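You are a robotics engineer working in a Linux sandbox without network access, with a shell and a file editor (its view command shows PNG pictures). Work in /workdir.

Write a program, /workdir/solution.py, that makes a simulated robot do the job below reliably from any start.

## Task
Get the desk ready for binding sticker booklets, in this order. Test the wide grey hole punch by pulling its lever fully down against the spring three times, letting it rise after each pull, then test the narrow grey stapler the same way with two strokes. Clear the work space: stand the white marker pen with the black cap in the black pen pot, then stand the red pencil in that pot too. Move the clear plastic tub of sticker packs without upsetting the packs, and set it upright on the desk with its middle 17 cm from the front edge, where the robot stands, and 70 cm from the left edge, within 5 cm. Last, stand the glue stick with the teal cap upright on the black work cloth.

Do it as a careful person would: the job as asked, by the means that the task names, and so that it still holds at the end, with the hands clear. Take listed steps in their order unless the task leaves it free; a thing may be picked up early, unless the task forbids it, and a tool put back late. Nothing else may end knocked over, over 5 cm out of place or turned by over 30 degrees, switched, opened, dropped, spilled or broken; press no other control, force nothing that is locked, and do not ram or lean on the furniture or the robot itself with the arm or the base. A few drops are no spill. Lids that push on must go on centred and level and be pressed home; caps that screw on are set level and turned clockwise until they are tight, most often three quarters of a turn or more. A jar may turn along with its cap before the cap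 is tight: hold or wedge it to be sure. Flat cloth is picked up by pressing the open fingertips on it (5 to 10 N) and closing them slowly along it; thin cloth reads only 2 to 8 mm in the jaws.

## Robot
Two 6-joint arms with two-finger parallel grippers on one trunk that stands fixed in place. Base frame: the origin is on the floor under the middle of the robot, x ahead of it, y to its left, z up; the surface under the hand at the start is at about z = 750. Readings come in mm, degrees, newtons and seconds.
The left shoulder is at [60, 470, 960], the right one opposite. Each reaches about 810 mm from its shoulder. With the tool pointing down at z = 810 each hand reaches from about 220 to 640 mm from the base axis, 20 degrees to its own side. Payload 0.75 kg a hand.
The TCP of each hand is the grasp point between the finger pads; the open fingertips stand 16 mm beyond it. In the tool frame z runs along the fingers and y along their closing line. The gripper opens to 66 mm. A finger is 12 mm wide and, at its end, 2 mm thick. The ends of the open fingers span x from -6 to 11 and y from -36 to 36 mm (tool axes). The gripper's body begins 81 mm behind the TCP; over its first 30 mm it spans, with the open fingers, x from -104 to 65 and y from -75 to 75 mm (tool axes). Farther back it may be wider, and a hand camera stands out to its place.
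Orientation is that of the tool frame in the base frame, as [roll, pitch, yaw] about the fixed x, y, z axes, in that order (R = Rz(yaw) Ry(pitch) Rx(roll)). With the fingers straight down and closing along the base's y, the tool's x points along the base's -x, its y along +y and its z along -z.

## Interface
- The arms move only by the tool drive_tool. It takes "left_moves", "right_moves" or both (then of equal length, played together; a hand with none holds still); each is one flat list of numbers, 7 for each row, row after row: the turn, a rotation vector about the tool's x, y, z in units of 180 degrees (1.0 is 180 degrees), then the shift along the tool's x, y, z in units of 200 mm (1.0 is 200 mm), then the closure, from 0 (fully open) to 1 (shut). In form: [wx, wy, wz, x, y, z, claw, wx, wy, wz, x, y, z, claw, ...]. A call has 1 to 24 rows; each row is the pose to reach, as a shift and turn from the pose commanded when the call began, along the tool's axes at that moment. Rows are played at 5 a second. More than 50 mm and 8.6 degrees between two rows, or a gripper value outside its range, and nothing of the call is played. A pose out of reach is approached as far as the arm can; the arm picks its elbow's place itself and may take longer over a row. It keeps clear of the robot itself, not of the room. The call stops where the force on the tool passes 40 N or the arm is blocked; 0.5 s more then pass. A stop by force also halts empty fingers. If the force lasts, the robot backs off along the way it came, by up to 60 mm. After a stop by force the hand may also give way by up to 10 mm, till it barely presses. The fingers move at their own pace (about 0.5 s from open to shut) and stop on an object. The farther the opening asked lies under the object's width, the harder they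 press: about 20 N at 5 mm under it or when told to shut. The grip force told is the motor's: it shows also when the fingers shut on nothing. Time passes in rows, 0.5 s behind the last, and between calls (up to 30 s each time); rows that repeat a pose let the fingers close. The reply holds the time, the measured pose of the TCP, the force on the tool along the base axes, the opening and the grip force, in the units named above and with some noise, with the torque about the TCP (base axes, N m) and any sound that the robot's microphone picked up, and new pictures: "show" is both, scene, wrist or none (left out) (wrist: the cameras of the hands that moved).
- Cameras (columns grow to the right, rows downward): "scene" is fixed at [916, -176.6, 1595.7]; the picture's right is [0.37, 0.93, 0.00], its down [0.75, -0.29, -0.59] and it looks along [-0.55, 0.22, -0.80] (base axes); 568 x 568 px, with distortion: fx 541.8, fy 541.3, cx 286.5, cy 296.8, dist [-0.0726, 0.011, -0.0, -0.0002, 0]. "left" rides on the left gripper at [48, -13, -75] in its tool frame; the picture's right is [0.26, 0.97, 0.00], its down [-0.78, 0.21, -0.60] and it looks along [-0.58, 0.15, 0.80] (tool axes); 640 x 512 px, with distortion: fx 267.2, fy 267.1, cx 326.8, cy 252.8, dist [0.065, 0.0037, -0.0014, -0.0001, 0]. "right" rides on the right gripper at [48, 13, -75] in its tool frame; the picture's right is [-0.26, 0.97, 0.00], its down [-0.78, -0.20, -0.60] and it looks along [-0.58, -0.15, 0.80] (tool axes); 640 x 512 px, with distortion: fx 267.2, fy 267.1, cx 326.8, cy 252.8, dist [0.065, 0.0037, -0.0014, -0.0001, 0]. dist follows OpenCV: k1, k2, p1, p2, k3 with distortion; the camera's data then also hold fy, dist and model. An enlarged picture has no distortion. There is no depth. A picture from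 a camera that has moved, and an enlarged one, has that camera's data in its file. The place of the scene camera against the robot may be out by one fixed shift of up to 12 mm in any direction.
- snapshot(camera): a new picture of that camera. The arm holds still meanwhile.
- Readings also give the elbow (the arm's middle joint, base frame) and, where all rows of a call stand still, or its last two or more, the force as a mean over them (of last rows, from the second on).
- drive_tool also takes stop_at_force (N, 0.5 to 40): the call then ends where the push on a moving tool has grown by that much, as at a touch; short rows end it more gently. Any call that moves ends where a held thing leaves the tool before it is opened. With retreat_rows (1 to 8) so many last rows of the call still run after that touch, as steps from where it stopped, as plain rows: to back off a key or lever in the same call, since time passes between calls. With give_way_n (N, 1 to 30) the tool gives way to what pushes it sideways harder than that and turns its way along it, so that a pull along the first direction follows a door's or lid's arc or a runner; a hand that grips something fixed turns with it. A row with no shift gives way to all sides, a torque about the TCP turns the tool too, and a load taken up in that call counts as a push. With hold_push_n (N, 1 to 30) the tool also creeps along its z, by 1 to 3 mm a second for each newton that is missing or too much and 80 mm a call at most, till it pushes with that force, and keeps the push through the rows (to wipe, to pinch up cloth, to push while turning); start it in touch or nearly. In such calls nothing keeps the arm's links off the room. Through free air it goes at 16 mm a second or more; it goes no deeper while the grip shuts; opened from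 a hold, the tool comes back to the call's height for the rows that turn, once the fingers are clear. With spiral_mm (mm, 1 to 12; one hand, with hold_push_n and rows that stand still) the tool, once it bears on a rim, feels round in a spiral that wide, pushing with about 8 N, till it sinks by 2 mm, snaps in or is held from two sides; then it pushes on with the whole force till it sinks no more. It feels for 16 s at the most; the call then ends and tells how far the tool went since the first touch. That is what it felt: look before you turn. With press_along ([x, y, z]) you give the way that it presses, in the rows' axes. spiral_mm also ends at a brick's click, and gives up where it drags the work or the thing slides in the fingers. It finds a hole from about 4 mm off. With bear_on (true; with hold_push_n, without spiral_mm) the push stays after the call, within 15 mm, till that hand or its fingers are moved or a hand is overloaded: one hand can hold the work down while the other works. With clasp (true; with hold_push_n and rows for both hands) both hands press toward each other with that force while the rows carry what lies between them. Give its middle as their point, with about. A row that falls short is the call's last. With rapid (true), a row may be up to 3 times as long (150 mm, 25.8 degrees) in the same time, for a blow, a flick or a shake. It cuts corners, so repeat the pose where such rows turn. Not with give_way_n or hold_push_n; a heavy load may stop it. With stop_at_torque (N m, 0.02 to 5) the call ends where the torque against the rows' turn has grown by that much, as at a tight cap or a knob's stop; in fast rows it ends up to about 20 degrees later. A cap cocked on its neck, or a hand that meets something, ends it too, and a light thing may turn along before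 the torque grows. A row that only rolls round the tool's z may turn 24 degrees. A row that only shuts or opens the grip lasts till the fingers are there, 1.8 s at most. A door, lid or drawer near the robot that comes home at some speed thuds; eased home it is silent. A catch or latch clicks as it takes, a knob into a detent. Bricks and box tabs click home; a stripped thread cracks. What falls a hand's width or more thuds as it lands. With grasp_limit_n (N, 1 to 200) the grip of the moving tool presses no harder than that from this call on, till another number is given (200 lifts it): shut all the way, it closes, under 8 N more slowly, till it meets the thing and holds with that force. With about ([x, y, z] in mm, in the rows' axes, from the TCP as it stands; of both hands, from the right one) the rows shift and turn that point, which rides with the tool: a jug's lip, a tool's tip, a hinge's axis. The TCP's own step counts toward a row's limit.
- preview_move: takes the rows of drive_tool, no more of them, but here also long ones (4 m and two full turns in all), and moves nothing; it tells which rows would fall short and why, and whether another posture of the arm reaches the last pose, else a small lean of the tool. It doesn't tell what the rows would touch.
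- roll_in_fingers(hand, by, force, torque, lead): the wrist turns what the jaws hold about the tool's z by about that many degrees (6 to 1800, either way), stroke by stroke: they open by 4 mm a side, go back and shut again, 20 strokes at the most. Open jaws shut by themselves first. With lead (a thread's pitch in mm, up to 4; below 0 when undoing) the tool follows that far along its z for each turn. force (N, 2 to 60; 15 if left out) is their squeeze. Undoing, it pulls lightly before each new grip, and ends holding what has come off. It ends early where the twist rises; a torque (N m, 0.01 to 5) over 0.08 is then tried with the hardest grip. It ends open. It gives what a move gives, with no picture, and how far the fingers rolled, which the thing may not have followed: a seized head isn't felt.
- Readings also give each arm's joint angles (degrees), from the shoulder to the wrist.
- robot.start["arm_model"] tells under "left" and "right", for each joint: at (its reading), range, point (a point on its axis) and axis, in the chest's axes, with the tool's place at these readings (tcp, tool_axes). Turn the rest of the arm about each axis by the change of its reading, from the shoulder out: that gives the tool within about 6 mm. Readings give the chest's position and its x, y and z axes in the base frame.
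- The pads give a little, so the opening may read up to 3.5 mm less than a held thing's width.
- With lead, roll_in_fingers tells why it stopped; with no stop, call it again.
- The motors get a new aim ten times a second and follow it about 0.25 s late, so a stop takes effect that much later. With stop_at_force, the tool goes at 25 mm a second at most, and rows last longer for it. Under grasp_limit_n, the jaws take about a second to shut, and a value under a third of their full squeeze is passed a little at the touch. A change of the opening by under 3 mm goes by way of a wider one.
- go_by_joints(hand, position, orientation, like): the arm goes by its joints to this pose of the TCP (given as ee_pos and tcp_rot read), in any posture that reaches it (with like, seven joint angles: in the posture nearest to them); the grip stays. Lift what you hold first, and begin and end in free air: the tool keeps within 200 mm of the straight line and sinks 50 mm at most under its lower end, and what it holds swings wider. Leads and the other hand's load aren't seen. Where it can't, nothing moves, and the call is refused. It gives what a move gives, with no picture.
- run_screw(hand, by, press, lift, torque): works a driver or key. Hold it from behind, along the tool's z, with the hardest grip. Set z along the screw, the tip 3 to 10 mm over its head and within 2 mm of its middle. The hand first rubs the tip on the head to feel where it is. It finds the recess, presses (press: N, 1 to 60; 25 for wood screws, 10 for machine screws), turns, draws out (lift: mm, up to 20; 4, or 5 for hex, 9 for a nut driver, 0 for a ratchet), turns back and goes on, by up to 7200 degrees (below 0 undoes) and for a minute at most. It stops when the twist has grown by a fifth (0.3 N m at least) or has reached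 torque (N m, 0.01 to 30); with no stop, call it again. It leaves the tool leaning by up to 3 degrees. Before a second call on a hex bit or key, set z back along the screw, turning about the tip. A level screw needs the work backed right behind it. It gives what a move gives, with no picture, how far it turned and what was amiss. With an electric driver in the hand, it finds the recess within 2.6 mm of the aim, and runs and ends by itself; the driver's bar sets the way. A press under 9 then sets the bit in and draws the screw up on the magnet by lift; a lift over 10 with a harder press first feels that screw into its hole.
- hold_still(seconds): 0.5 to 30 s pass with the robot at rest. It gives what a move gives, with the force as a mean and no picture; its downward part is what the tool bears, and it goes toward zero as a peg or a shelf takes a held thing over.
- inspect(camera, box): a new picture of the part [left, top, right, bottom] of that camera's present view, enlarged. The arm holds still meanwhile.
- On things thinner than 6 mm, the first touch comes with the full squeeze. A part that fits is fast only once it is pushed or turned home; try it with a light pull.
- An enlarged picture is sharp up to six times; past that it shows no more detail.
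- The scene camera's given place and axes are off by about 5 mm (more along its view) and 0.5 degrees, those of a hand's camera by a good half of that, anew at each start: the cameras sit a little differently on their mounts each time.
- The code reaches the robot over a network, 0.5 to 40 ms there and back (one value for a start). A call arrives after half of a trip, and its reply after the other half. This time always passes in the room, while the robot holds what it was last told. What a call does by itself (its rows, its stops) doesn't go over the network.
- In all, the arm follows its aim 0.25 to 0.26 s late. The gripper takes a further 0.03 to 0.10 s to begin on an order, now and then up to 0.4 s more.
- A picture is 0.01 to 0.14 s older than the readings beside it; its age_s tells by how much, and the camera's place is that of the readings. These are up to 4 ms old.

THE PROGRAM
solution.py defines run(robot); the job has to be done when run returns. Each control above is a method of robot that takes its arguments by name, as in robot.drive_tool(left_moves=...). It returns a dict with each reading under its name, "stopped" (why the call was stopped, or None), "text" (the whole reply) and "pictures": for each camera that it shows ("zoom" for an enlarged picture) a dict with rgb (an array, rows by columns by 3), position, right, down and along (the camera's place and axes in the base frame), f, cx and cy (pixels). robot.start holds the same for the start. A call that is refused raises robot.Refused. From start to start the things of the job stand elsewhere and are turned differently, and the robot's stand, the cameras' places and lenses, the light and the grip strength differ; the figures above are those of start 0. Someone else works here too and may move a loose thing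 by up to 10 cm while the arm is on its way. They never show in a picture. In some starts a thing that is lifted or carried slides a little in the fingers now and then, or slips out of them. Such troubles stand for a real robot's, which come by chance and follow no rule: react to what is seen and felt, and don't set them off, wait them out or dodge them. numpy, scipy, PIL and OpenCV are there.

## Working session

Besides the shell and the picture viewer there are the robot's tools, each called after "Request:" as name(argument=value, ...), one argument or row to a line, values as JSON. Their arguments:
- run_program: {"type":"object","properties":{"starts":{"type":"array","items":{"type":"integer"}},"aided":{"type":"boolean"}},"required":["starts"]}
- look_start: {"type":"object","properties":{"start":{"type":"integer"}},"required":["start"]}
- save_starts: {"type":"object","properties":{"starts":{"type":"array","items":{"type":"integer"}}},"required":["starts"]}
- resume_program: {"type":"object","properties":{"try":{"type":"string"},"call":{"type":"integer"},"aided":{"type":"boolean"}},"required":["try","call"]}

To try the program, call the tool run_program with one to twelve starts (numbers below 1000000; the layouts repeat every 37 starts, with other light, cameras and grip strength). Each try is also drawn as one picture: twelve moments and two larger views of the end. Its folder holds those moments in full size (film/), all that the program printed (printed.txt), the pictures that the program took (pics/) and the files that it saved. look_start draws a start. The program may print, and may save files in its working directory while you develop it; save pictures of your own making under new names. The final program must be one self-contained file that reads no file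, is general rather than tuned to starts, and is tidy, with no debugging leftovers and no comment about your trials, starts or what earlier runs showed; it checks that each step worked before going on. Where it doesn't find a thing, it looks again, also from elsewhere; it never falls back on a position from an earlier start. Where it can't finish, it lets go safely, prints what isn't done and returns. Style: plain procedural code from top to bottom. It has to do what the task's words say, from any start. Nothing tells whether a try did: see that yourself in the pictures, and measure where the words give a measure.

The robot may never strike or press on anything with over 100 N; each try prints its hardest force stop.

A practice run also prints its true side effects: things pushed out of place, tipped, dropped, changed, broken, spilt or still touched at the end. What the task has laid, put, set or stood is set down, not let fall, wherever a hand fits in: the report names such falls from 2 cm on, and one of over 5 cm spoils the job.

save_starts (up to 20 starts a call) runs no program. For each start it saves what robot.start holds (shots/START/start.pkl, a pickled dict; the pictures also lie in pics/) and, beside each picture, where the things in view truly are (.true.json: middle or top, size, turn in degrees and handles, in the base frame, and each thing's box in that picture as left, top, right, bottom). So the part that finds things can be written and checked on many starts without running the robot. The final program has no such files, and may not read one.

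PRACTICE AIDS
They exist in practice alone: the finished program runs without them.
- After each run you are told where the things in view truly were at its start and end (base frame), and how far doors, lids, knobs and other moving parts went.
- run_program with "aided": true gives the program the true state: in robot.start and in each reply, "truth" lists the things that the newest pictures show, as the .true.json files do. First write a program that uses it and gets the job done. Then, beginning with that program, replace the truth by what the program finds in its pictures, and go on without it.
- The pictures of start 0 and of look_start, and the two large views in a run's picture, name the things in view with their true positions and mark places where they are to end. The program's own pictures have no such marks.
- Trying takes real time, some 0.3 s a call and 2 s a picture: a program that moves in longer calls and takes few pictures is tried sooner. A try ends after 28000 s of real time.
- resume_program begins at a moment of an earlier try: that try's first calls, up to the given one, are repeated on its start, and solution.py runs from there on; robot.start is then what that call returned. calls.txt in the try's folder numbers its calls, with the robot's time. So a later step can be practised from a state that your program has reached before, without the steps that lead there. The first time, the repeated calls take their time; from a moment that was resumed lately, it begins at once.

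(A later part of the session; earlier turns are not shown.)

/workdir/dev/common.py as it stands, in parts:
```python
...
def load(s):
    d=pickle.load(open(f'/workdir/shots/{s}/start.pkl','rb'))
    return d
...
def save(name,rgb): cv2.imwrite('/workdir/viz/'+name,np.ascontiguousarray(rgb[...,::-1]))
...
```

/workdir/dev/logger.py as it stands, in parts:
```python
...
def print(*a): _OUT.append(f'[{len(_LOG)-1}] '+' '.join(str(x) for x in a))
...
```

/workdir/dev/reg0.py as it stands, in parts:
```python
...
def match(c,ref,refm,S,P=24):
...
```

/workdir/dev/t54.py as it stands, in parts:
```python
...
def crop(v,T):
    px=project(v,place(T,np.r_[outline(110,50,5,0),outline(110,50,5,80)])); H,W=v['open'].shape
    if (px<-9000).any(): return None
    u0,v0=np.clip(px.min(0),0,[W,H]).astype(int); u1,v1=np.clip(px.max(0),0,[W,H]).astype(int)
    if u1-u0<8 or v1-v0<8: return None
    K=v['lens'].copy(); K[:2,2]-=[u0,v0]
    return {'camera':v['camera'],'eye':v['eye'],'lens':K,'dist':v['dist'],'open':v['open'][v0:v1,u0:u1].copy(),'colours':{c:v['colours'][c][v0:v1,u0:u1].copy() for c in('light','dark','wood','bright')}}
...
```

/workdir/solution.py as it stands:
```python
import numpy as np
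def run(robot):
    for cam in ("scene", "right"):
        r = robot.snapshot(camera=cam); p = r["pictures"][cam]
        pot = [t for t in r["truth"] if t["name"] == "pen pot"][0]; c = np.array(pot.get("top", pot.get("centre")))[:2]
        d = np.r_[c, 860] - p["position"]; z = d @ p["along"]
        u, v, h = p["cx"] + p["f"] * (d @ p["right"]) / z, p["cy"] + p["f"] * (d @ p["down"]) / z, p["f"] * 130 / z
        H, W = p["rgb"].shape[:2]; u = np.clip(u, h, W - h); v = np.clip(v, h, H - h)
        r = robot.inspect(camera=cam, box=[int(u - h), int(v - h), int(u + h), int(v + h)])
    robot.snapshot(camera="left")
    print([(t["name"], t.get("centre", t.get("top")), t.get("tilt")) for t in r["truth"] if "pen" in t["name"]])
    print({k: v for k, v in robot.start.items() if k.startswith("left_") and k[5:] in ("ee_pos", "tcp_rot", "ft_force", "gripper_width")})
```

Request:
resume_program(
  try="039_start1016",
  call=138,
  aided=true,
)

```text
start 1016: the program ran to its end; ended at 286 s after 5 calls; force stops 0; side effects: marker is still touched; marker does not stay where it was left; picture: runs/040_start1016/film.png
truly, at the start (base frame, mm): hole punch lever middle [330.0, -60.0, 808.0], turned to -0.0 degrees (shut 0.0, open 16.0); stapler arm middle [360.0, 119.0, 791.0], turned to -0.0 degrees (shut 0.0, open 9.0); marker pen middle [460.0, 192.0, 759.0], turned 69.0 degrees; pen pot top [618.0, 369.0, 754.0], turned -43.0 degrees; pencil middle [327.0, 397.0, 754.0], turned 110.0 degrees; sticker tub middle [639.0, 127.0, 783.0], turned -135.0 degrees; desk front strip top [275.0, 100.0, 750.0], turned -90.0 degrees; glue stick middle [380.0, -169.0, 798.0], turned 43.0 degrees; work cloth middle [567.0, -189.0, 751.0]; hole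 punch middle [340.0, -60.0, 769.0], turned -90.0 degrees; stapler middle [360.0, 120.0, 766.0], turned -90.0 degrees; pencil middle [588.0, 359.0, 839.0], turned 19.0 degrees; pen middle [613.0, 341.0, 825.0], turned 77.0 degrees; marker pen middle [607.0, 382.0, 821.0], turned 63.0 degrees; pen middle [625.0, 396.0, 825.0], turned -107.0 degrees; pen middle [638.0, 349.0, 825.0], turned 139.0 degrees
truly, at the end (base frame, mm): hole punch lever middle [333.0, -60.0, 808.0], turned to -0.0 degrees (shut 0.0, open 16.0); stapler arm middle [360.0, 118.0, 791.0], turned to -0.0 degrees (shut 0.0, open 9.0); marker pen middle [628.0, 367.0, 840.0], turned 67.0 degrees; pen pot top [618.0, 369.0, 754.0], turned -43.0 degrees; pencil middle [327.0, 397.0, 754.0], turned 110.0 degrees; sticker tub middle [639.0, 127.0, 783.0], turned -135.0 degrees; desk front strip top [275.0, 100.0, 750.0], turned -90.0 degrees; glue stick middle [380.0, -169.0, 798.0], turned 43.0 degrees; work cloth middle [567.0, -189.0, 751.0]; pencil middle [649.0, 378.0, 839.0], turned -162.0 degrees; pencil middle [588.0, 360.0, 840.0], turned 18.0 degrees; pen middle [627.0, 395.0, 825.0], turned -123.0 degrees; pen middle [638.0, 349.0, 825.0], turned 141.0 degrees; pen middle [613.0, 341.0, 825.0], turned 78.0 degrees; marker pen middle [608.0, 382.0, 822.0], turned 61.0 degrees; pen pot middle [618.0, 369.0, 799.0], turned -43.0 degrees
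truly, parts that move: hole punch lever turns from 0 (shut) to 16 (open) degrees: -0 at the start, -0 to 16 on the way, -0 at the end; stapler arm turns from 0 (shut) to 9 (open) degrees: -0 at the start, -0 to 9 on the way, -0 at the end; pen case lid turns from 0 (shut) to 115 (open) degrees: -0 at the start, -0 to -0 on the way, -0 at the end; resin lamp switch slides from 0 (shut) to 12 (open) mm: 0 at the start, 0 to 0 on the way, 0 at the end; resin lamp drawer slides from 0 (shut) to 105 (open) mm: 0 at the start, 0 to 0 on the way, 0 at the end
[('marker pen', [628.0, 367.0, 840.0], 90), ('pen pot', [618.0, 369.0, 754.0], None), ('pencil', [327.0, 397.0, 754.0], 0), ('pencil', [649.0, 378.0, 839.0], 97), ('pencil', [588.0, 360.0, 840.0], 83), ('pen', [627.0, 395.0, 825.0], 89), ('pen', [638.0, 349.0, 825.0], 97), ('pen', [613.0, 341.0, 825.0], 83), ('marker pen', [608.0, 382.0, 822.0], 90), ('pen pot', [618.0, 369.0, 799.0], 0)]
{'left_ee_pos': [619.9, 367.5, 885.0], 'left_tcp_rot': [179.1, -44.3, -42.8], 'left_ft_force': [2.5, 0.5, 7.5], 'left_gripper_width': 19.0}
```

Request:
resume_program(
  try="039_start1016",
  call=139,
  aided=true,
)

```text
start 1016: the program ran to its end; ended at 288 s after 5 calls; force stops 0; side effects: pen pot pen3 was pushed out of place; picture: runs/041_start1016/film.png
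truly, at the start (base frame, mm): hole punch lever middle [330.0, -60.0, 808.0], turned to -0.0 degrees (shut 0.0, open 16.0); stapler arm middle [360.0, 119.0, 791.0], turned to -0.0 degrees (shut 0.0, open 9.0); marker pen middle [460.0, 192.0, 759.0], turned 69.0 degrees; pen pot top [618.0, 369.0, 754.0], turned -43.0 degrees; pencil middle [327.0, 397.0, 754.0], turned 110.0 degrees; sticker tub middle [639.0, 127.0, 783.0], turned -135.0 degrees; desk front strip top [275.0, 100.0, 750.0], turned -90.0 degrees; glue stick middle [380.0, -169.0, 798.0], turned 43.0 degrees; work cloth middle [567.0, -189.0, 751.0]; hole punch middle [340.0, -60.0, 769.0], turned -90.0 degrees; stapler middle [360.0, 120.0, 766.0], turned -90.0 degrees; pencil middle [588.0, 359.0, 839.0], turned 19.0 degrees; pen middle [613.0, 341.0, 825.0], turned 77.0 degrees; marker pen middle [607.0, 382.0, 821.0], turned 63.0 degrees; pen middle [625.0, 396.0, 825.0], turned -107.0 degrees; pen middle [638.0, 349.0, 825.0], turned 139.0 degrees
truly, at the end (base frame, mm): hole punch lever middle [333.0, -60.0, 808.0], turned to -0.0 degrees (shut 0.0, open 16.0); stapler arm middle [360.0, 118.0, 791.0], turned to -0.0 degrees (shut 0.0, open 9.0); marker pen middle [629.0, 367.0, 821.0], turned -27.0 degrees; pen pot top [619.0, 371.0, 754.0], turned -43.0 degrees; pencil middle [327.0, 397.0, 754.0], turned 110.0 degrees; sticker tub middle [639.0, 127.0, 783.0], turned -135.0 degrees; desk front strip top [275.0, 100.0, 750.0], turned -90.0 degrees; glue stick middle [380.0, -169.0, 798.0], turned 43.0 degrees; work cloth middle [567.0, -189.0, 751.0]; pencil middle [593.0, 363.0, 834.0], turned 22.0 degrees; pencil middle [645.0, 370.0, 830.0], turned 123.0 degrees; pen middle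 [629.0, 395.0, 823.0], turned -124.0 degrees; pen middle [641.0, 353.0, 825.0], turned 163.0 degrees; pen middle [629.0, 345.0, 823.0], turned 158.0 degrees; marker pen middle [608.0, 383.0, 821.0], turned 58.0 degrees; pen pot middle [619.0, 371.0, 799.0], turned -43.0 degrees
truly, parts that move: hole punch lever turns from 0 (shut) to 16 (open) degrees: -0 at the start, -0 to -0 on the way, -0 at the end; stapler arm turns from 0 (shut) to 9 (open) degrees: -0 at the start, -0 to -0 on the way, -0 at the end
[('marker pen', [629.0, 367.0, 821.0], 90), ('pen pot', [619.0, 371.0, 754.0], None), ('pencil', [327.0, 397.0, 754.0], 0), ('pencil', [593.0, 363.0, 834.0], 76), ('pencil', [645.0, 370.0, 830.0], 83), ('pen', [629.0, 395.0, 823.0], 83), ('pen', [641.0, 353.0, 825.0], 96), ('pen', [629.0, 345.0, 823.0], 87), ('marker pen', [608.0, 383.0, 821.0], 90), ('pen pot', [619.0, 371.0, 799.0], 0)]
{'left_ee_pos': [620.0, 367.1, 884.9], 'left_tcp_rot': [179.3, -44.5, -43.2], 'left_ft_force': [3.1, 0.1, 1.1], 'left_gripper_width': 24.1}
```

Request:
resume_program(
  try="039_start1016",
  call=140,
  aided=true,
)

```text
start 1016: the program ran to its end; ended at 291 s after 5 calls; force stops 0; side effects: pen pot pen3 was pushed out of place; picture: runs/042_start1016/film.png
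truly, at the start (base frame, mm): hole punch lever middle [330.0, -60.0, 808.0], turned to -0.0 degrees (shut 0.0, open 16.0); stapler arm middle [360.0, 119.0, 791.0], turned to -0.0 degrees (shut 0.0, open 9.0); marker pen middle [460.0, 192.0, 759.0], turned 69.0 degrees; pen pot top [618.0, 369.0, 754.0], turned -43.0 degrees; pencil middle [327.0, 397.0, 754.0], turned 110.0 degrees; sticker tub middle [639.0, 127.0, 783.0], turned -135.0 degrees; desk front strip top [275.0, 100.0, 750.0], turned -90.0 degrees; glue stick middle [380.0, -169.0, 798.0], turned 43.0 degrees; work cloth middle [567.0, -189.0, 751.0]; hole punch middle [340.0, -60.0, 769.0], turned -90.0 degrees; stapler middle [360.0, 120.0, 766.0], turned -90.0 degrees; pencil middle [588.0, 359.0, 839.0], turned 19.0 degrees; pen middle [613.0, 341.0, 825.0], turned 77.0 degrees; marker pen middle [607.0, 382.0, 821.0], turned 63.0 degrees; pen middle [625.0, 396.0, 825.0], turned -107.0 degrees; pen middle [638.0, 349.0, 825.0], turned 139.0 degrees
truly, at the end (base frame, mm): hole punch lever middle [333.0, -60.0, 808.0], turned to -0.0 degrees (shut 0.0, open 16.0); stapler arm middle [360.0, 118.0, 791.0], turned to -0.0 degrees (shut 0.0, open 9.0); marker pen middle [629.0, 366.0, 821.0], turned -38.0 degrees; pen pot top [619.0, 371.0, 754.0], turned -43.0 degrees; pencil middle [327.0, 397.0, 754.0], turned 110.0 degrees; sticker tub middle [639.0, 127.0, 783.0], turned -135.0 degrees; desk front strip top [275.0, 100.0, 750.0], turned -90.0 degrees; glue stick middle [380.0, -169.0, 798.0], turned 43.0 degrees; work cloth middle [567.0, -189.0, 751.0]; pencil middle [593.0, 363.0, 834.0], turned 22.0 degrees; pen middle [629.0, 395.0, 823.0], turned -124.0 degrees; pencil middle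 [645.0, 370.0, 830.0], turned 123.0 degrees; marker pen middle [608.0, 383.0, 821.0], turned 58.0 degrees; pen middle [641.0, 353.0, 825.0], turned 163.0 degrees; pen middle [629.0, 345.0, 823.0], turned 158.0 degrees; pen pot middle [619.0, 371.0, 799.0], turned -43.0 degrees
truly, parts that move: hole punch lever turns from 0 (shut) to 16 (open) degrees: -0 at the start, -0 to -0 on the way, -0 at the end; stapler arm turns from 0 (shut) to 9 (open) degrees: -0 at the start, -0 to -0 on the way, -0 at the end
[('marker pen', [629.0, 366.0, 821.0], 90), ('pen pot', [619.0, 371.0, 754.0], None), ('pencil', [327.0, 397.0, 754.0], 0), ('pencil', [593.0, 363.0, 834.0], 76), ('pen', [629.0, 395.0, 823.0], 83), ('pencil', [645.0, 370.0, 830.0], 83), ('marker pen', [608.0, 383.0, 821.0], 90), ('pen', [641.0, 353.0, 825.0], 96), ('pen', [629.0, 345.0, 823.0], 87), ('pen pot', [619.0, 371.0, 799.0], 0)]
{'left_ee_pos': [594.8, 391.6, 935.4], 'left_tcp_rot': [179.7, -44.7, -43.4], 'left_ft_force': [15.5, -0.4, -4.4], 'left_gripper_width': 24.0}
```

Request:
resume_program(
  try="039_start1016",
  call=142,
  aided=true,
)

```text
start 1016: the program ran to its end; ended at 297 s after 5 calls; force stops 0; side effects: pen pot pen3 was pushed out of place; picture: runs/043_start1016/film.png
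truly, at the start (base frame, mm): hole punch lever middle [330.0, -60.0, 808.0], turned to -0.0 degrees (shut 0.0, open 16.0); stapler arm middle [360.0, 119.0, 791.0], turned to -0.0 degrees (shut 0.0, open 9.0); marker pen middle [460.0, 192.0, 759.0], turned 69.0 degrees; pen pot top [618.0, 369.0, 754.0], turned -43.0 degrees; pencil middle [327.0, 397.0, 754.0], turned 110.0 degrees; sticker tub middle [639.0, 127.0, 783.0], turned -135.0 degrees; desk front strip top [275.0, 100.0, 750.0], turned -90.0 degrees; glue stick middle [380.0, -169.0, 798.0], turned 43.0 degrees; work cloth middle [567.0, -189.0, 751.0]; hole punch middle [340.0, -60.0, 769.0], turned -90.0 degrees; stapler middle [360.0, 120.0, 766.0], turned -90.0 degrees; pencil middle [588.0, 359.0, 839.0], turned 19.0 degrees; pen middle [613.0, 341.0, 825.0], turned 77.0 degrees; marker pen middle [607.0, 382.0, 821.0], turned 63.0 degrees; pen middle [625.0, 396.0, 825.0], turned -107.0 degrees; pen middle [638.0, 349.0, 825.0], turned 139.0 degrees
truly, at the end (base frame, mm): hole punch lever middle [333.0, -60.0, 808.0], turned to -0.0 degrees (shut 0.0, open 16.0); stapler arm middle [360.0, 118.0, 791.0], turned to -0.0 degrees (shut 0.0, open 9.0); marker pen middle [629.0, 366.0, 821.0], turned -38.0 degrees; pen pot top [619.0, 371.0, 754.0], turned -43.0 degrees; pencil middle [327.0, 397.0, 754.0], turned 110.0 degrees; sticker tub middle [639.0, 127.0, 783.0], turned -135.0 degrees; desk front strip top [275.0, 100.0, 750.0], turned -90.0 degrees; glue stick middle [380.0, -169.0, 798.0], turned 43.0 degrees; work cloth middle [567.0, -189.0, 751.0]; stapler middle [360.0, 119.0, 766.0], turned -90.0 degrees; hole punch middle [343.0, -60.0, 769.0], turned -90.0 degrees; checked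 sticker pack middle [606.0, 140.0, 776.0], turned -135.0 degrees; pebble sticker pack middle [628.0, 102.0, 781.0], turned -135.0 degrees; star sticker book middle [614.0, 139.0, 774.0], turned -135.0 degrees; rosy sticker pack middle [640.0, 87.0, 787.0], turned -135.0 degrees; posy sticker pack middle [618.0, 146.0, 777.0], turned -135.0 degrees
truly, parts that move: hole punch lever turns from 0 (shut) to 16 (open) degrees: -0 at the start, -0 to -0 on the way, -0 at the end; stapler arm turns from 0 (shut) to 9 (open) degrees: -0 at the start, -0 to -0 on the way, -0 at the end
[('marker pen', [629.0, 366.0, 821.0], 90), ('pen pot', [619.0, 371.0, 754.0], None), ('pencil', [327.0, 397.0, 754.0], 0)]
{'left_ee_pos': [277.6, 624.8, 1052.3], 'left_tcp_rot': [179.2, -0.3, -145.1], 'left_ft_force': [9.8, 5.8, 3.2], 'left_gripper_width': 24.0}
```

```bash
cd /workdir; ls runs/040_start1016 runs/040_start1016/pics runs/041_start1016/pics; cat dev/sh.py; python3 - <<'E'
from PIL import Image
import glob
ims=[]
for d in ("040","041"):
    f=sorted(glob.glob(f"runs/{d}_start1016/pics/*zoom*.png"))
    print(f)
    ims+= [Image.open(x).convert("RGB").resize((640,640)) for x in f]
W=Image.new("RGB",(1280,1280))
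for i,im in enumerate(ims[:4]): W.paste(im,((i%2)*640,(i//2)*640))
W.save("dev/viz/a.png") if __import__("os").path.isdir("dev/viz") else W.save("viz/a.png")
E
ls -d viz dev/viz
```

```text
runs/040_start1016:
calls.txt
film
film.png
pics
printed.txt
solution.py

runs/040_start1016/pics:
167_scene.json
167_scene.png
168_zoom.json
168_zoom.png
169_right.json
169_right.png
170_zoom.json
170_zoom.png
171_left.json
171_left.png

runs/041_start1016/pics:
169_scene.json
169_scene.png
170_zoom.json
170_zoom.png
171_right.json
171_right.png
172_zoom.json
172_zoom.png
173_left.json
173_left.png
import sys,glob,cv2,numpy as np
d=sys.argv[1]; ims=[]
for n in sys.argv[2:]:
    f=glob.glob(f'../runs/{d}/pics/{int(n):03d}_*.png')[0]; im=cv2.imread(f); im=cv2.resize(im,(420,420) if im.shape[0]==im.shape[1] else (420,336)); im=np.pad(im,((0,420-im.shape[0]),(0,0),(0,0)))
    cv2.putText(im,n,(4,16),0,0.6,(0,255,255),1); ims.append(im)
while len(ims)%4: ims.append(ims[0]*0)
cv2.imwrite('../viz/a.png',np.vstack([np.hstack(ims[i:i+4]) for i in range(0,len(ims),4)]))
['runs/040_start1016/pics/168_zoom.png', 'runs/040_start1016/pics/170_zoom.png']
['runs/041_start1016/pics/170_zoom.png', 'runs/041_start1016/pics/172_zoom.png']
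vizls: cannot access 'dev/viz': No such file or directory
```

View /workdir/viz/a.png

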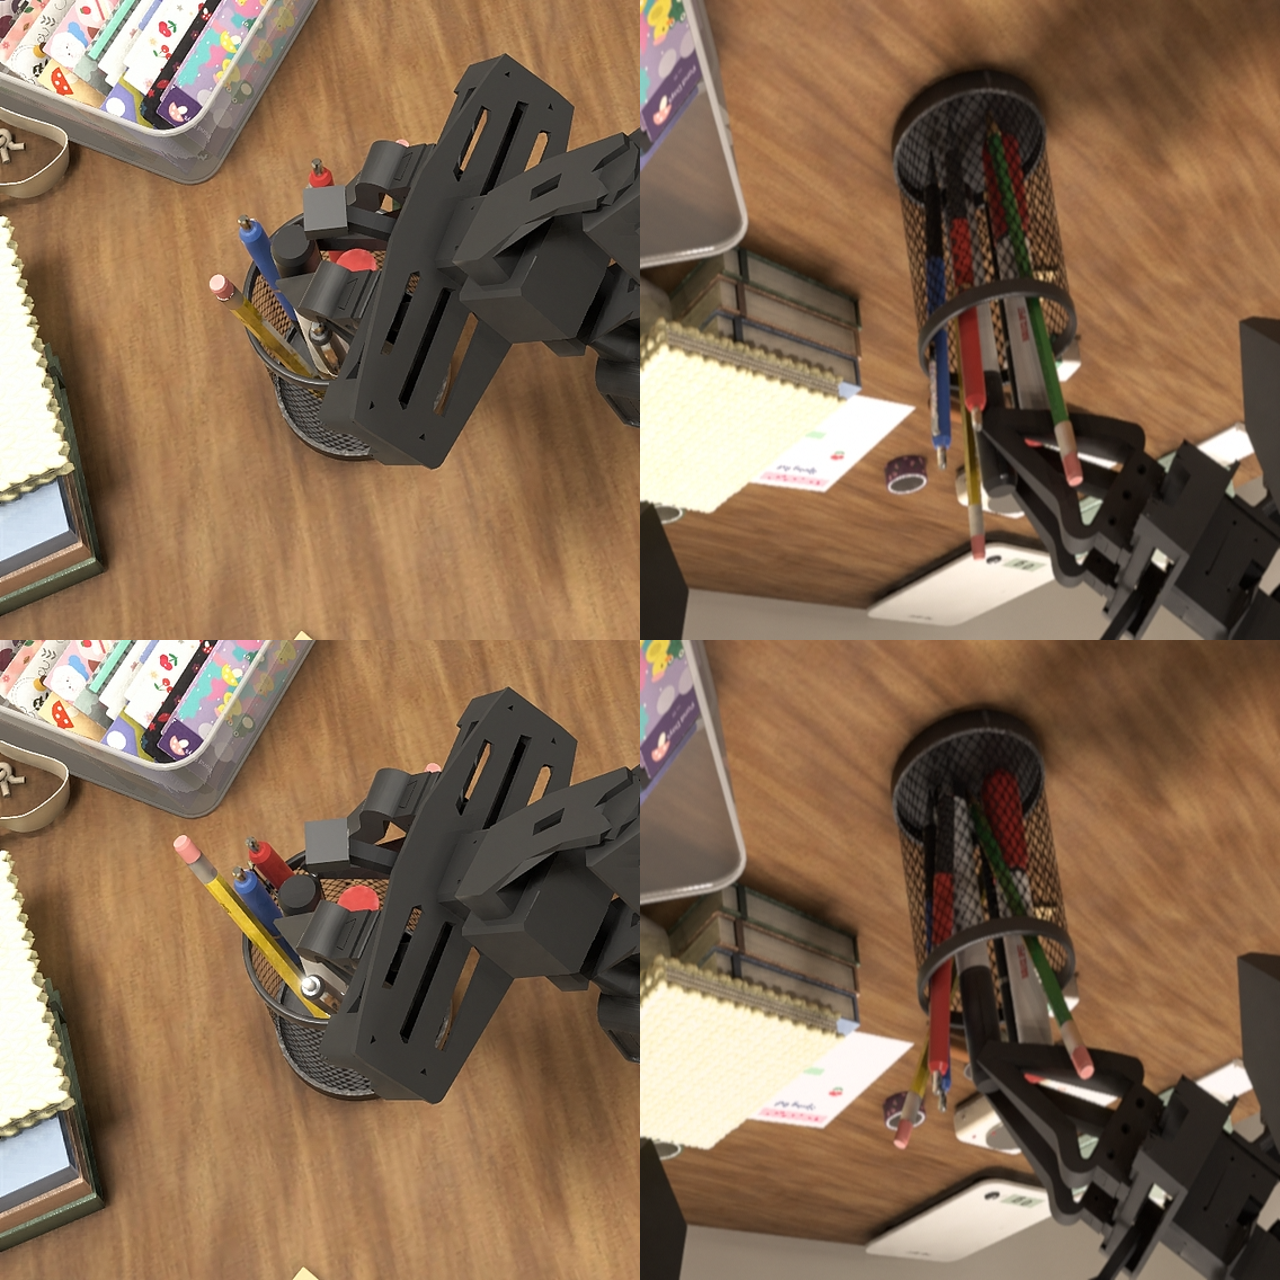

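```bash
cd /workdir; cp dev/final_v2.py solution.py; cd dev; cat t71.py; cat sets.py; cat logger.py; ls ../runs/*/log.pkl | wc -l; cat parts/20_clearance.py | head -70
```

```text
import pickle,sys,glob,numpy as np,re
from scipy.optimize import linear_sum_assignment as lsa
for d in sorted(sum([glob.glob('/workdir/runs/'+a) for a in sys.argv[1:]],[])):
    try: L=pickle.load(open(d+'/log.pkl','rb')); out=open(d+'/out.txt').read().split('\n')
    except Exception: continue
    ev={}
    for l in out:
        m=re.match(r'\[(\d+)\] (entry|at|stage|bottom|take marker|take pencil|released)',l)
        if m: ev.setdefault(int(m[1]),[]).append(m[2])
    prev=None; msg=[]; rod='?'; st=0
    for e in L:
        if 'entry' in ev.get(e['n']-1,[]): st=0
        for k in ev.get(e['n']-1,[]):
            if k.startswith('take'): rod=k[5]
            if k in('at','stage','bottom'): st+=1
        T=e.get('truth')
        if not T: continue
        names=[t['name'] for t in T]
        if 'work cloth' in names: T2=T[names.index('work cloth')+1:]
        else: T2=T
        P=[(t['name'],np.array(t['centre'])) for t in T if t['name'] in('pen','pencil','marker pen') and 'goal' not in t and not t.get('task') and 800<t['centre'][2]<839.5]
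        if prev:
            mv=[]
            for n,c in P:
                ds=[np.linalg.norm(c-c2) for n2,c2 in prev if n2==n]
                if len(P)==len(prev) and ds and min(ds)>3.5: mv.append('%s%d'%(n[:4],min(ds)))
            if mv and e['call']=='drive_tool': msg.append('%d %s st%d %s:%s'%(e['n'],rod,st,[s for s in e['stack'] if s not in('play','follow','move')][-1][:7],','.join(mv)))
        prev=P
    if msg: print(d[14:],' | '.join(msg))
from ds import *
import glob
def light_log(d):
    L=pickle.load(open(f'/workdir/runs/{d}/log.pkl','rb'))
    files={c:sorted(glob.glob(f'/workdir/runs/{d}/pics/*_{c}.png'),key=lambda f:int(os.path.basename(f).split('_')[0])) for c in('left','right','scene','zoom')}
    for e in L:
        if 'left_ee_pos' in e: last=e
        e['reading']=last
        for c,p in e['pictures'].items(): p['file']=files[c].pop(0)
    job=new_job(R0(L[0])); set_errors(job,L[0]['errors'])
    return L,job
def get(L,job,n):
    e=L[n]; job['reading']=e['reading']; (c,p),=e['pictures'].items()
    return make_view(job,e['kw']['camera'],{**p,'rgb':np.ascontiguousarray(cv2.imread(p['file'])[...,::-1])})
TN={'marker':'marker pen','tub':'sticker tub'}
def truth_at(L,n,name):
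    for e in L[n::-1]:
        T=e.get('truth',[])
        for t in T:
            if t['name']==TN.get(name,name) and 'centre' in t:
                if name in('marker','pencil') and t['centre'][2]>770: continue
                c=np.array(t['centre'])
                if name in('stapler','hole punch'):
                    a=[u for u in T if u['name'] in(name+' arm',name+' lever')]
                    if not a: continue
                    h=heading(np.array(a[0]['handles'][0])-a[0]['pivot']); y=t['yaw']+90*round((h-t['yaw'])/90)
                    return [frame((*c[:2],DESK),turn_z(y))]
                if name=='glue stick' and t['tilt']<20: return [frame((*c[:2],DESK+48.5),turn_y(-90))]
                z=KINDS[name]['rests'][-1][2,3]
                return [frame((*c[:2],z),turn_z(t['yaw']+k)) for k in(0,180)]
RUNS=[os.path.basename(d) for p in('017','018','019') for d in sorted(glob.glob(f'/workdir/runs/{p}_*')) if os.path.exists(d+'/log.pkl')]
def survey_ns(L): return [e['n'] for e in L[:60] if 'look_round' in e['stack'] and e['pictures']][:14]
def close_ns(L):
    out=[]
    for e in L[:420]:
        if e['call']=='snapshot' and 'close_views' in e['stack']:
            out.append((e['stack'][-3],[e['n']]+([e['n']+1] if L[e['n']+1]['call']=='inspect' else [])))
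    return out
def close_sets(d,L):
    import re
    fits={}
    for l in open(f'/workdir/runs/{d}/out.txt'):
        m=re.match(r"\[(\d+)\] fit \['(.*?)'\]",l)
        if m: fits.setdefault(int(m[1]),m[2])
    return [(fits[ns[-1]],why,ns) for why,ns in close_ns(L) if ns[-1] in fits]


import pickle as _pickle, time as _time, traceback as _tb
_LOG=[]; _JOB={}
class _Robot:
    def __init__(s,r):
        s.r=r; s.start=r.start; s.Refused=r.Refused; s.note('start',{},r.start)
    def note(s,name,kw,r):
        d={k:v for k,v in r.items() if k!='pictures'}; d['pictures']={c:{k:v for k,v in p.items() if k!='rgb'} for c,p in r.get('pictures',{}).items()}
        d['call']=name; d['kw']=kw; d['n']=len(_LOG); d['stack']=[f.name for f in _tb.extract_stack()[:-2]][-7:]
        if 'job' in _JOB:
            j=_JOB['job']; d['aim']={h:j[h]['aim'].copy() for h in SIDE}
        _LOG.append(d)
    def __getattr__(s,name):
        def f(**kw):
            r=getattr(s.r,name)(**kw); s.note(name,kw,r); return r
        return f
_print=print; _OUT=[]
def print(*a): _OUT.append(f'[{len(_LOG)-1}] '+' '.join(str(x) for x in a))
TRACE=print
def TRUE(job,*names):
    T=[e for e in _LOG if 'truth' in e]
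    for t in (T[-1]['truth'] if T else []):
        if t['name'] in(names or ('marker pen','pencil')): print('   TRUE',t['name'],t.get('centre',t.get('top')),'yaw',t.get('yaw',''),'tilt',t.get('tilt',''),t.get('foot_top_z',''))
np.set_printoptions(precision=1,suppress=True,linewidth=200)
_new_job=new_job
def new_job(robot):
    _JOB['job']=_new_job(robot); return _JOB['job']
_run=run
def run(robot):
    try: _run(_Robot(robot))
    except Exception: print(_tb.format_exc()); _print('CRASH')
    finally:
        j=_JOB['job']; _LOG[0]['errors']=np.concatenate([j['scene_error']]+[j[h][k] for h in SIDE for k in('offsets','mount_error','base_error')])
        _pickle.dump(_LOG,open('log.pkl','wb')); open('out.txt','w').write('\n'.join(_OUT)+'\n')
102


# ----------------------------------------------------------------------------------------------- clearance

# Spheres (x, y, z, radius) in the tool's frame. A finger's y counts outward from its pad.
FINGER_BALLS = np.array([[2.5 + side * spread, radius, 16 - depth, radius] for side in (-1, 1)
                         for depth, radius, spread in ((2.5, 2.5, 6), (8, 3.5, 5), (15, 5, 5), (24, 7, 5.5),
                                                       (35, 9.5, 6), (49, 12.5, 7), (68, 15, 8))])
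HAND_BALLS = np.array([[x, y, -96, 20] for x in (-12, 12) for y in (-56, -28, 0, 28, 56)]
                      + [[50, 13, -86, 15], [50, -13, -86, 15], [28, 0, -108, 18], [-45, 0, -110, 24],
                         [-86, 10, -114, 27], [-86, -10, -114, 27], [0, 0, -130, 36], [0, 0, -165, 32],
                         [0, 0, -200, 34]], float)
STAND_FRONT, STAND_SIDE = 165, 592
# Upright blocks: x, y, yaw, half length, half width, rounding added all round, height of the top.
ROBOT_BLOCKS = np.array([(0, 0, 0, STAND_FRONT - 20, STAND_SIDE - 20, 20, 835), (60, 470, 0, 0, 0, 85, 985),
                         (60, -470, 0, 0, 0, 85, 985)])
UNSURVEYED = (620, 100, 0, 210, 500, 0, DESK + 180)


def carry_balls(pose, balls):
    return np.c_[place(pose, balls[:, :3]), balls[:, 3]]


def finger_balls(opening):
    one = FINGER_BALLS + [0, opening / 2, 0, 0]
    return np.r_[one, one * [1, -1, 1, 1]]


def rod_balls(a, b, radius):
    count = int(np.linalg.norm(np.subtract(b, a)) / radius / 1.5) + 2
    return np.c_[np.linspace(a, b, count), np.full(count, radius)]


def arm_balls(hand, joints, opening):
    """Spheres round the fingers, the hand and the forearm."""
    pose = tool_at(hand, joints)
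    forearm = rod_balls(pose[:3, 3] - HAND_LENGTH * pose[:3, 2], elbow(hand, joints), 36)
    return np.r_[carry_balls(pose, np.r_[finger_balls(opening), HAND_BALLS]), forearm]


def block_gaps(balls, blocks):
    """How far each sphere stays from the nearest block."""
    x, y, yaw, length, width, rounding, top = np.array(blocks, float).T[:, :, None]
    dx, dy, c, s = balls[:, 0] - x, balls[:, 1] - y, np.cos(np.radians(yaw)), np.sin(np.radians(yaw))
    aside = np.hypot(np.maximum(np.abs(c * dx + s * dy) - length, 0), np.maximum(np.abs(c * dy - s * dx) - width, 0))
    aside, over = aside - rounding, balls[:, 2] - top
    outside = np.hypot(np.maximum(aside, 0), np.maximum(over, 0)) + np.minimum(np.maximum(aside, over), 0)
    return outside.min(0) - balls[:, 3]


def ball_gap(a, b):
    return (np.linalg.norm(a[:, None, :3] - b[None, :, :3], axis=-1) - a[:, None, 3] - b[None, :, 3]).min()


def over_desk(balls):
    return (balls[:, 2] - balls[:, 3]).min() - DESK


def blocks_but(job, *names):
    """The robot's stand, with a berth round it, and the things on the desk as last seen, without the named ones."""
    things = [thing["block"] for name, thing in job["things"].items() if name not in names]
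    return [*(ROBOT_BLOCKS + job["berth"] * np.array([0, 0, 0, 0, 0, 1, 1])), *job["keep_out"], *things]


def way_gaps(job, hand, way, load=None):
    """The clearance of the arm and its load from the desk, the things and the other arm along a way."""
    other = arm_balls(OTHER[hand], true_joints(job, OTHER[hand]), FULL_OPENING) + [0, 0, 0, 20]
    blocks, gaps = blocks_but(job), []
    for joints in way:
        balls = arm_balls(hand, joints, opening_of(job, hand))
```

```bash
cd /workdir/dev; cat > t72.py <<'E'
import pickle,sys,glob,numpy as np,re
np.set_printoptions(precision=1,suppress=True,linewidth=200)
def nums(s): return [float(x) for x in re.findall(r'-?\d+\.?\d*(?:e-?\d+)?',s.replace('float64',''))]
for d in sorted(sum([glob.glob('/workdir/runs/'+a) for a in sys.argv[1:]],[])):
    try: L=pickle.load(open(d+'/log.pkl','rb')); out=open(d+'/out.txt').read().split('\n')
    except Exception: continue
    rod=None; entry=None
    for l in out:
        m=re.match(r'\[(\d+)\] (entry|bottom|take marker|take pencil)(.*)',l)
        if not m: continue
        n=int(m[1])
        if m[2].startswith('take'): rod=m[2][5:]
        elif m[2]=='entry': entry=nums(m[3])
        elif rod=='marker' and 'truth' in L[n]:
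            est=np.array(nums(m[3])[:3])
            def stuff(T):
                pot=[np.array(t['top']) for t in T if t['name']=='pen pot' and 'top' in t][0]
                mk=[np.array(t['centre']) for t in T if t['name']=='marker pen']
                P=[(t['name'],np.array(t['centre'])) for t in T if t['name'] in('pen','pencil') and t['centre'][2]>800]
                return pot,mk,P
            try: pot,mk,P=stuff(L[n]['truth']); pot2,mk2,P2=stuff(L[n+1]['truth'])
            except Exception: continue
            me=mk[0]-pot; gaps=[]
            for nm,c in P:
                v=(c-pot)[:2]; r=np.linalg.norm(v); foot=v/r*(r-9.5)
                gaps.append(np.linalg.norm(foot-me[:2])-9-(5.5 if nm=='pen' else 4))
            gm=np.linalg.norm((mk[1]-mk[0])[:2])-18 if len(mk)>1 else np.nan
            mv=max([min([np.linalg.norm(c-c2) for n2,c2 in P2 if n2==nm] or [0]) for nm,c in P] or [0])
            print(d[14:].ljust(15),'entry',np.array(entry[1:3]),'floor',entry[4],'est',est,'true-entry',me[:2]-entry[1:3],'true-est',me[:2]-entry[1:3]-est[:2],'fall',me[2]-67.5,'gap %.1f red %.1f'%(min(gaps or [np.nan]),gm),'pens %d pot %d'%(mv,np.linalg.norm(pot2-pot)),len(P))
E
python3 t72.py '01[89]_*' '02*' '03*'
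```

```text
018_start11     entry [3.  4.5] floor 19.0 est [ 0.3  0.4 19.1] true-entry [0.  0.5] true-est [-0.3  0.1] fall 16.5 gap -2.0 red 5.0 pens 1 pot 0 5
018_start15     entry [-4.5  6. ] floor 19.0 est [ 0.4  1.4 17.8] true-entry [0.5 4. ] true-est [0.1 2.6] fall 11.5 gap -2.3 red 8.1 pens 0 pot 0 5
018_start16     entry [ 9.  -1.5] floor 19.0 est [ 0.1  0.  19. ] true-entry [-1.  -0.5] true-est [-1.1 -0.5] fall 18.5 gap 0.9 red 4.2 pens 0 pot 0 5
018_start17     entry [9. 0.] floor 19.0 est [ 0.7 -0.7 19.2] true-entry [ 1. -1.] true-est [ 0.3 -0.3] fall 17.5 gap -1.8 red 7.2 pens 0 pot 0 5
018_start18     entry [ 7.5 -1.5] floor 19.0 est [-1.4  0.1 18.7] true-entry [-0.5  0.5] true-est [0.9 0.4] fall 17.5 gap -0.2 red 3.9 pens 0 pot 0 5
018_start19     entry [-6.  6.] floor 19.0 est [-1.2  0.2 17.9] true-entry [-1. -2.] true-est [ 0.2 -2.2] fall 9.5 gap 1.4 red 3.4 pens 1 pot 0 5
018_start20     entry [-4.5 -4.5] floor 19.0 est [-0.5  0.5 19.7] true-entry [-1.5  4.5] true-est [-1.  4.] fall 16.5 gap -1.4 red 1.8 pens 0 pot 0 5
018_start21     entry [4.5 3. ] floor 19.0 est [ 1.   0.3 19.1] true-entry [-0.5  2. ] true-est [-1.5  1.7] fall 15.5 gap -2.1 red 4.6 pens 0 pot 0 5
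019_start24     entry [4.5 3. ] floor 19.0 est [ 0.1  0.8 18.2] true-entry [0.5 0. ] true-est [ 0.4 -0.8] fall 19.5 gap -1.1 red 4.6 pens 0 pot 0 5
019_start26     entry [-3.   4.5] floor 19.0 est [-0.1 -1.2 19.9] true-entry [-1.  -2.5] true-est [-0.9 -1.3] fall 17.5 gap -0.6 red 2.5 pens 1 pot 0 5
019_start27     entry [ 7.5 -3. ] floor 19.0 est [-0.8 -2.  18.8] true-entry [ 0.5 -1. ] true-est [1.3 1. ] fall 17.5 gap -1.2 red 5.9 pens 1 pot 0 5
019_start29     entry [-6.  -4.5] floor 19.0 est [-0.6 -1.2 18.3] true-entry [-1.   0.5] true-est [-0.4  1.7] fall 16.5 gap -2.8 red 6.1 pens 0 pot 0 5
019_start33     entry [6. 3.] floor 19.0 est [ 5.3 -1.1 29.6] true-entry [ 0. -3.] true-est [-5.3 -1.9] fall 23.5 gap -0.7 red 3.1 pens 0 pot 0 5
019_start33     entry [-6.  6.] floor 19.0 est [ 0.4 -1.9 18.7] true-entry [ 1. -1.] true-est [0.6 0.9] fall 13.5 gap 1.5 red 5.1 pens 0 pot 0 5
019_start36     entry [-1.5  4.5] floor 19.0 est [ 0.6 -1.5 20. ] true-entry [1.5 2.5] true-est [0.9 4. ] fall 16.5 gap -2.4 red 4.8 pens 0 pot 0 5
023_start23     entry [7.5 0. ] floor 19.0 est [ 0.4 -0.9 18.9] true-entry [2.5 1. ] true-est [2.1 1.9] fall 14.5 gap -0.3 red 5.7 pens 1 pot 0 5
023_start28     entry [6.  7.5] floor 19.0 est [ 1.5 -0.4 21. ] true-entry [ 2.  -1.5] true-est [ 0.5 -1.1] fall 19.5 gap -3.5 red 8.0 pens 10 pot 0 5
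023_start30     entry [ 1.5 -9. ] floor 19.0 est [-0.4 -0.2 18.1] true-entry [-0.5  1. ] true-est [-0.1  1.2] fall 17.5 gap -0.9 red 5.3 pens 1 pot 0 5
023_start35     entry [ 6.  25.5] floor 19.0 est [ 0.2 -0.3 19.1] true-entry [ 1.  -0.5] true-est [ 0.8 -0.2] fall 18.5 gap 0.7 red 13.1 pens 1 pot 0 5
023_start40     entry [-4.5 -3. ] floor 19.0 est [-0.8 -0.8 17.7] true-entry [-0.5  0. ] true-est [0.3 0.8] fall 18.5 gap -1.5 red 4.5 pens 0 pot 0 5
023_start54     entry [-7.5 -4.5] floor 19.0 est [ 1.3 -0.1 20.1] true-entry [2.5 0.5] true-est [1.2 0.6] fall 18.5 gap -2.0 red 2.0 pens 0 pot 0 5
024_start111    entry [-7.5 -1.5] floor 19.0 est [-0.3 -0.9 18.8] true-entry [-1.5 -0.5] true-est [-1.2  0.4] fall 19.5 gap -3.8 red 7.6 pens 1 pot 0 5
024_start112    entry [ 7.5 -4.5] floor 19.0 est [-0.1 -0.2 20.1] true-entry [1.5 4.5] true-est [1.6 4.7] fall 14.5 gap -2.2 red 1.2 pens 3 pot 0 5
024_start113    entry [-3.  -4.5] floor 19.0 est [ 0.6 -1.  18.3] true-entry [ 0.  -0.5] true-est [-0.6  0.5] fall 15.5 gap -1.2 red 4.5 pens 0 pot 0 5
024_start115    entry [ 6.  -7.5] floor 19.0 est [ 0.9 -2.  20.4] true-entry [0.  0.5] true-est [-0.9  2.5] fall 17.5 gap 0.4 red 5.0 pens 0 pot 0 5
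024_start116    entry [4.5 4.5] floor 19.0 est [ 1.  -0.6 19.1] true-entry [-0.5 -1.5] true-est [-1.5 -0.9] fall 18.5 gap -0.2 red 2.6 pens 0 pot 0 5
024_start117    entry [ 6.  -4.5] floor 19.0 est [ 4.3 -1.9 27.2] true-entry [ 4.  -1.5] true-est [-0.3  0.4] fall 24.5 gap -2.4 red 5.4 pens 0 pot 0 5
025_start113    entry [-3.  -4.5] floor 19.0 est [ 0.5  0.2 19.2] true-entry [0.  0.5] true-est [-0.5  0.3] fall 15.5 gap -0.3 red 3.6 pens 0 pot 0 5
025_start116    entry [4.5 4.5] floor 19.0 est [-0.1 -0.3 20. ] true-entry [-1.5 -0.5] true-est [-1.4 -0.2] fall 19.5 gap 0.2 red 3.2 pens 1 pot 0 5
025_start120    entry [-16.5  18. ] floor 8.0 est [-0.9 -1.6  6.3] true-entry [-0.5 -3. ] true-est [ 0.4 -1.4] fall 6.5 gap -4.1 red 18.7 pens 1 pot 0 5
025_start125    entry [ 4.5 -7.5] floor 19.0 est [-0.1  1.5 19. ] true-entry [0.5 1.5] true-est [0.6 0. ] fall 17.5 gap 1.2 red 3.0 pens 0 pot 0 5
025_start133    entry [10.5  1.5] floor 19.0 est [-0.2 -1.6 20.2] true-entry [-4.5 -1.5] true-est [-4.3  0.1] fall 15.5 gap -0.4 red 3.5 pens 0 pot 0 5
025_start142    entry [6. 0.] floor 19.0 est [-0.3 -0.9 19.6] true-entry [0. 1.] true-est [0.3 1.9] fall 18.5 gap -1.2 red 3.9 pens 0 pot 0 5
027_start143    entry [0. 9.] floor 19.0 est [ 0.3 -1.4 19.7] true-entry [-1. -2.] true-est [-1.3 -0.6] fall 19.5 gap 1.5 red 3.4 pens 0 pot 0 5
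027_start145    entry [-4.5 -3. ] floor 19.0 est [-0.9  1.2 19.9] true-entry [-0.5  2. ] true-est [0.4 0.8] fall 22.5 gap -0.6 red 4.1 pens 1 pot 0 5
027_start148    entry [-9. -3.] floor 19.0 est [ 0.7  0.7 17.9] true-entry [-1.  1.] true-est [-1.7  0.3] fall 14.5 gap -3.5 red 8.4 pens 0 pot 0 5
027_start201    entry [ 7.5 -3. ] floor 19.0 est [-0.1  0.7 18.7] true-entry [-3.5 -1. ] true-est [-3.4 -1.7] fall 18.5 gap -0.5 red 3.9 pens 1 pot 0 5
027_start252    entry [ 1.5 -6. ] floor 19.0 est [-0.5 -0.7 19. ] true-entry [-0.5 -1. ] true-est [ 0.  -0.3] fall 16.5 gap -0.3 red 4.4 pens 0 pot 0 5
027_start303    entry [0.  7.5] floor 19.0 est [ 0.2 -1.7 18.5] true-entry [-2.   1.5] true-est [-2.2  3.2] fall 17.5 gap 0.3 red 4.0 pens 0 pot 0 5
035_start1004   entry [3.  4.5] floor 19.0 est [-0.5 -2.3 19.1] true-entry [0.  0.5] true-est [0.5 2.8] fall 16.5 gap -0.8 red 4.1 pens 0 pot 0 5
035_start1005   entry [ 6. -6.] floor 19.0 est [-1.4 -0.9 19.3] true-entry [-1.  1.] true-est [0.4 1.9] fall 15.5 gap -0.1 red 4.2 pens 0 pot 0 5
035_start1031   entry [0. 9.] floor 19.0 est [-0.1  2.3 17.9] true-entry [-2.  3.] true-est [-1.9  0.7] fall 17.5 gap -2.5 red 7.1 pens 1 pot 0 5
037_start1004   entry [3.  4.5] floor 19.0 est [ 1.1  1.1 17.5] true-entry [3.  3.5] true-est [1.9 2.4] fall 15.5 gap -3.5 red 8.0 pens 0 pot 0 5
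037_start1005   entry [ 7.5 -6. ] floor 19.0 est [-1.2 -2.1 20.5] true-entry [-0.5 -1. ] true-est [0.7 1.1] fall 15.5 gap -1.0 red 6.5 pens 0 pot 0 5
037_start1031   entry [0. 9.] floor 19.0 est [ 1.2 -1.  18.5] true-entry [1. 0.] true-est [-0.2  1. ] fall 15.5 gap -1.0 red 6.2 pens 1 pot 0 5
037_start143    entry [0. 9.] floor 19.0 est [ 1.5 -2.5 20.1] true-entry [ 1. -3.] true-est [-0.5 -0.5] fall 19.5 gap 0.1 red 3.9 pens 0 pot 0 5
```

```bash
cd /workdir; grep -n "insets" -B3 -A3 dev/parts/50_finding.py | head -50; python3 - <<'E'
from PIL import Image
import glob
ims=[Image.open(f).convert("RGB") for f in ("runs/040_start1016/pics/171_left.png","runs/041_start1016/pics/173_left.png")]
W=Image.new("RGB",(1400,700))
for i,im in enumerate(ims): W.paste(im.crop((130,100,530,500)).resize((700,700),Image.LANCZOS),(i*700,0))
W.save("viz/a.png")
E
```

```text
42-# A look is a list of (colour, weight, points in the thing's own frame). Rods lie along their x axis, and the
43-# levers rise toward +x. A footprint is the half length, half width, rounding and height of the thing as an obstacle,
44-# "rests" are its ways of lying on the desk, and "least" is the fit from which on it counts as seen. A rod is gripped
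45:# at its "insets" from either end, with the fingertips "tip_height" over the desk.
46-KINDS = {
47-    "hole punch": {
48-        "look": [("light", 0.8, sloped(outline(39, 47, 4, 52, 40), 0.38)),
--
64-                 ("dark", -0.3, np.r_[sleeve(-65, -20, 14, 4), sleeve(-76, -70, 5, 1), sleeve(70, 76, 5, 1)]),
65-                 ("dark", -0.2, sleeve(78, 102, 4, 2)), ("wood", -0.5, sleeve(-62, -22, 4, 4))],
66-        "rests": resting(9, range(0, 360, 6)), "footprint": (60, 0, 10, 19), "least": 0.42,
67:        "length": 135.0, "radius": 9.0, "insets": {1: 8, -1: 10}, "tip_height": 1.0, "best_lean": 55, "good_grip": 60,
68-        "pot_lean": 0.0, "flanks": np.r_[flanks(-63, -20, 8.8), flanks(-15, 64, 8.3)],
69-        "held_look": [("dark", 0.6, np.r_[sleeve(-65, -20, 6, 4), sleeve(62, 66, 6, 1)]),
70-                      ("dark", -0.3, np.r_[sleeve(-65, -20, 14, 4), sleeve(-80, -72, 5, 1), sleeve(72, 80, 5, 1)]),
--
75-                 ("red", -0.3, np.r_[sleeve(-84, -71, 1.5, 2), sleeve(65, 75, 1.5, 2)]),
76-                 ("wood", -0.15, sleeve(65, 85, 2, 2)), ("wood", 0.15, sleeve(-92, -72, 2, 2))],
77-        "rests": resting(4, range(0, 360, 3)), "footprint": (82, 0, 5, 9), "least": 0.6,
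78:        "length": 172.0, "radius": 4.0, "insets": {1: 16, -1: 27}, "tip_height": -1.0, "best_lean": 42,
79-        "good_grip": 33, "pot_lean": 3.5, "flanks": flanks(-67, 62, 3.7)},
80-    "glue stick": {
81-        "look": [("teal", 0.7, sleeve(10, 44, 8)), ("teal", -0.4, sleeve(10, 44, 19)),
--
83-                 ("light", 0.3, sleeve(-46, 0, 8)), ("light", -0.15, sleeve(-46, 0, 19))],
84-        "rests": [frame((0, 0, DESK + 48.5), turn_y(-90))] + resting(12.5, range(0, 360, 10)),
85-        "footprint": (37, 0, 13, 26), "least": 0.35,
86:        "length": 97.0, "radius": 12.5, "insets": {1: 22}, "tip_height": 2.0, "best_lean": 45, "good_grip": 30},
87-    "pen pot": {
88-        "look": [("dark", 0.5, np.r_[outline(0, 0, 36, 4, 24), outline(0, 0, 22, 4, 12)]),
89-                 ("dark", -0.5, outline(0, 0, 46, 3)), ("wood", -0.3, outline(0, 0, 38, 4)),
```

View /workdir/viz/a.png

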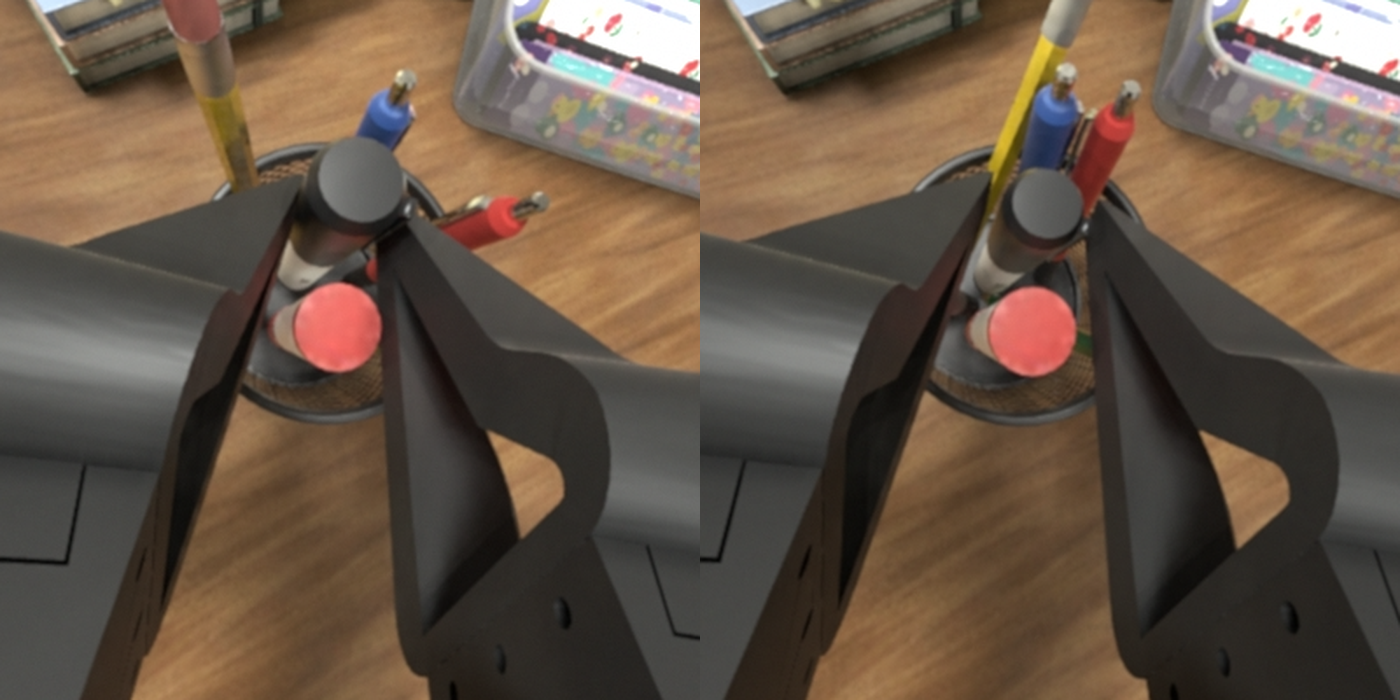

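```bash
cd /workdir; cat > dev/var.py <<'E'
import numpy as np
from scipy.spatial.transform import Rotation
SHIFT=@SHIFT@; OPEN=@OPEN@
def show(tag,r):
    print(tag,[[round(v) for v in t.get("centre",t.get("top"))] for t in r["truth"] if "pen" in t["name"] and t.get("centre",[0,0,800])[2]>760],r["left_ft_force"],r["left_gripper_width"])
def run(robot):
    r=robot.snapshot(camera="left")
    R=Rotation.from_euler("xyz",robot.start["left_tcp_rot"],degrees=True).as_matrix()
    s=R.T@np.array(SHIFT)/200
    r=robot.drive_tool(left_moves=[float(v) for k in(0.25,0.5,0.75,1,1) for v in(0,0,0,*(k*s),1)]); show("moved",r)
    r=robot.drive_tool(left_moves=[0,0,0,0,0,0,1-OPEN/66]*3); show("open",r)
E
sed 's/@SHIFT@/[0,0,0]/; s/@OPEN@/24/' dev/var.py > solution.py
```

```text
(no output)
```

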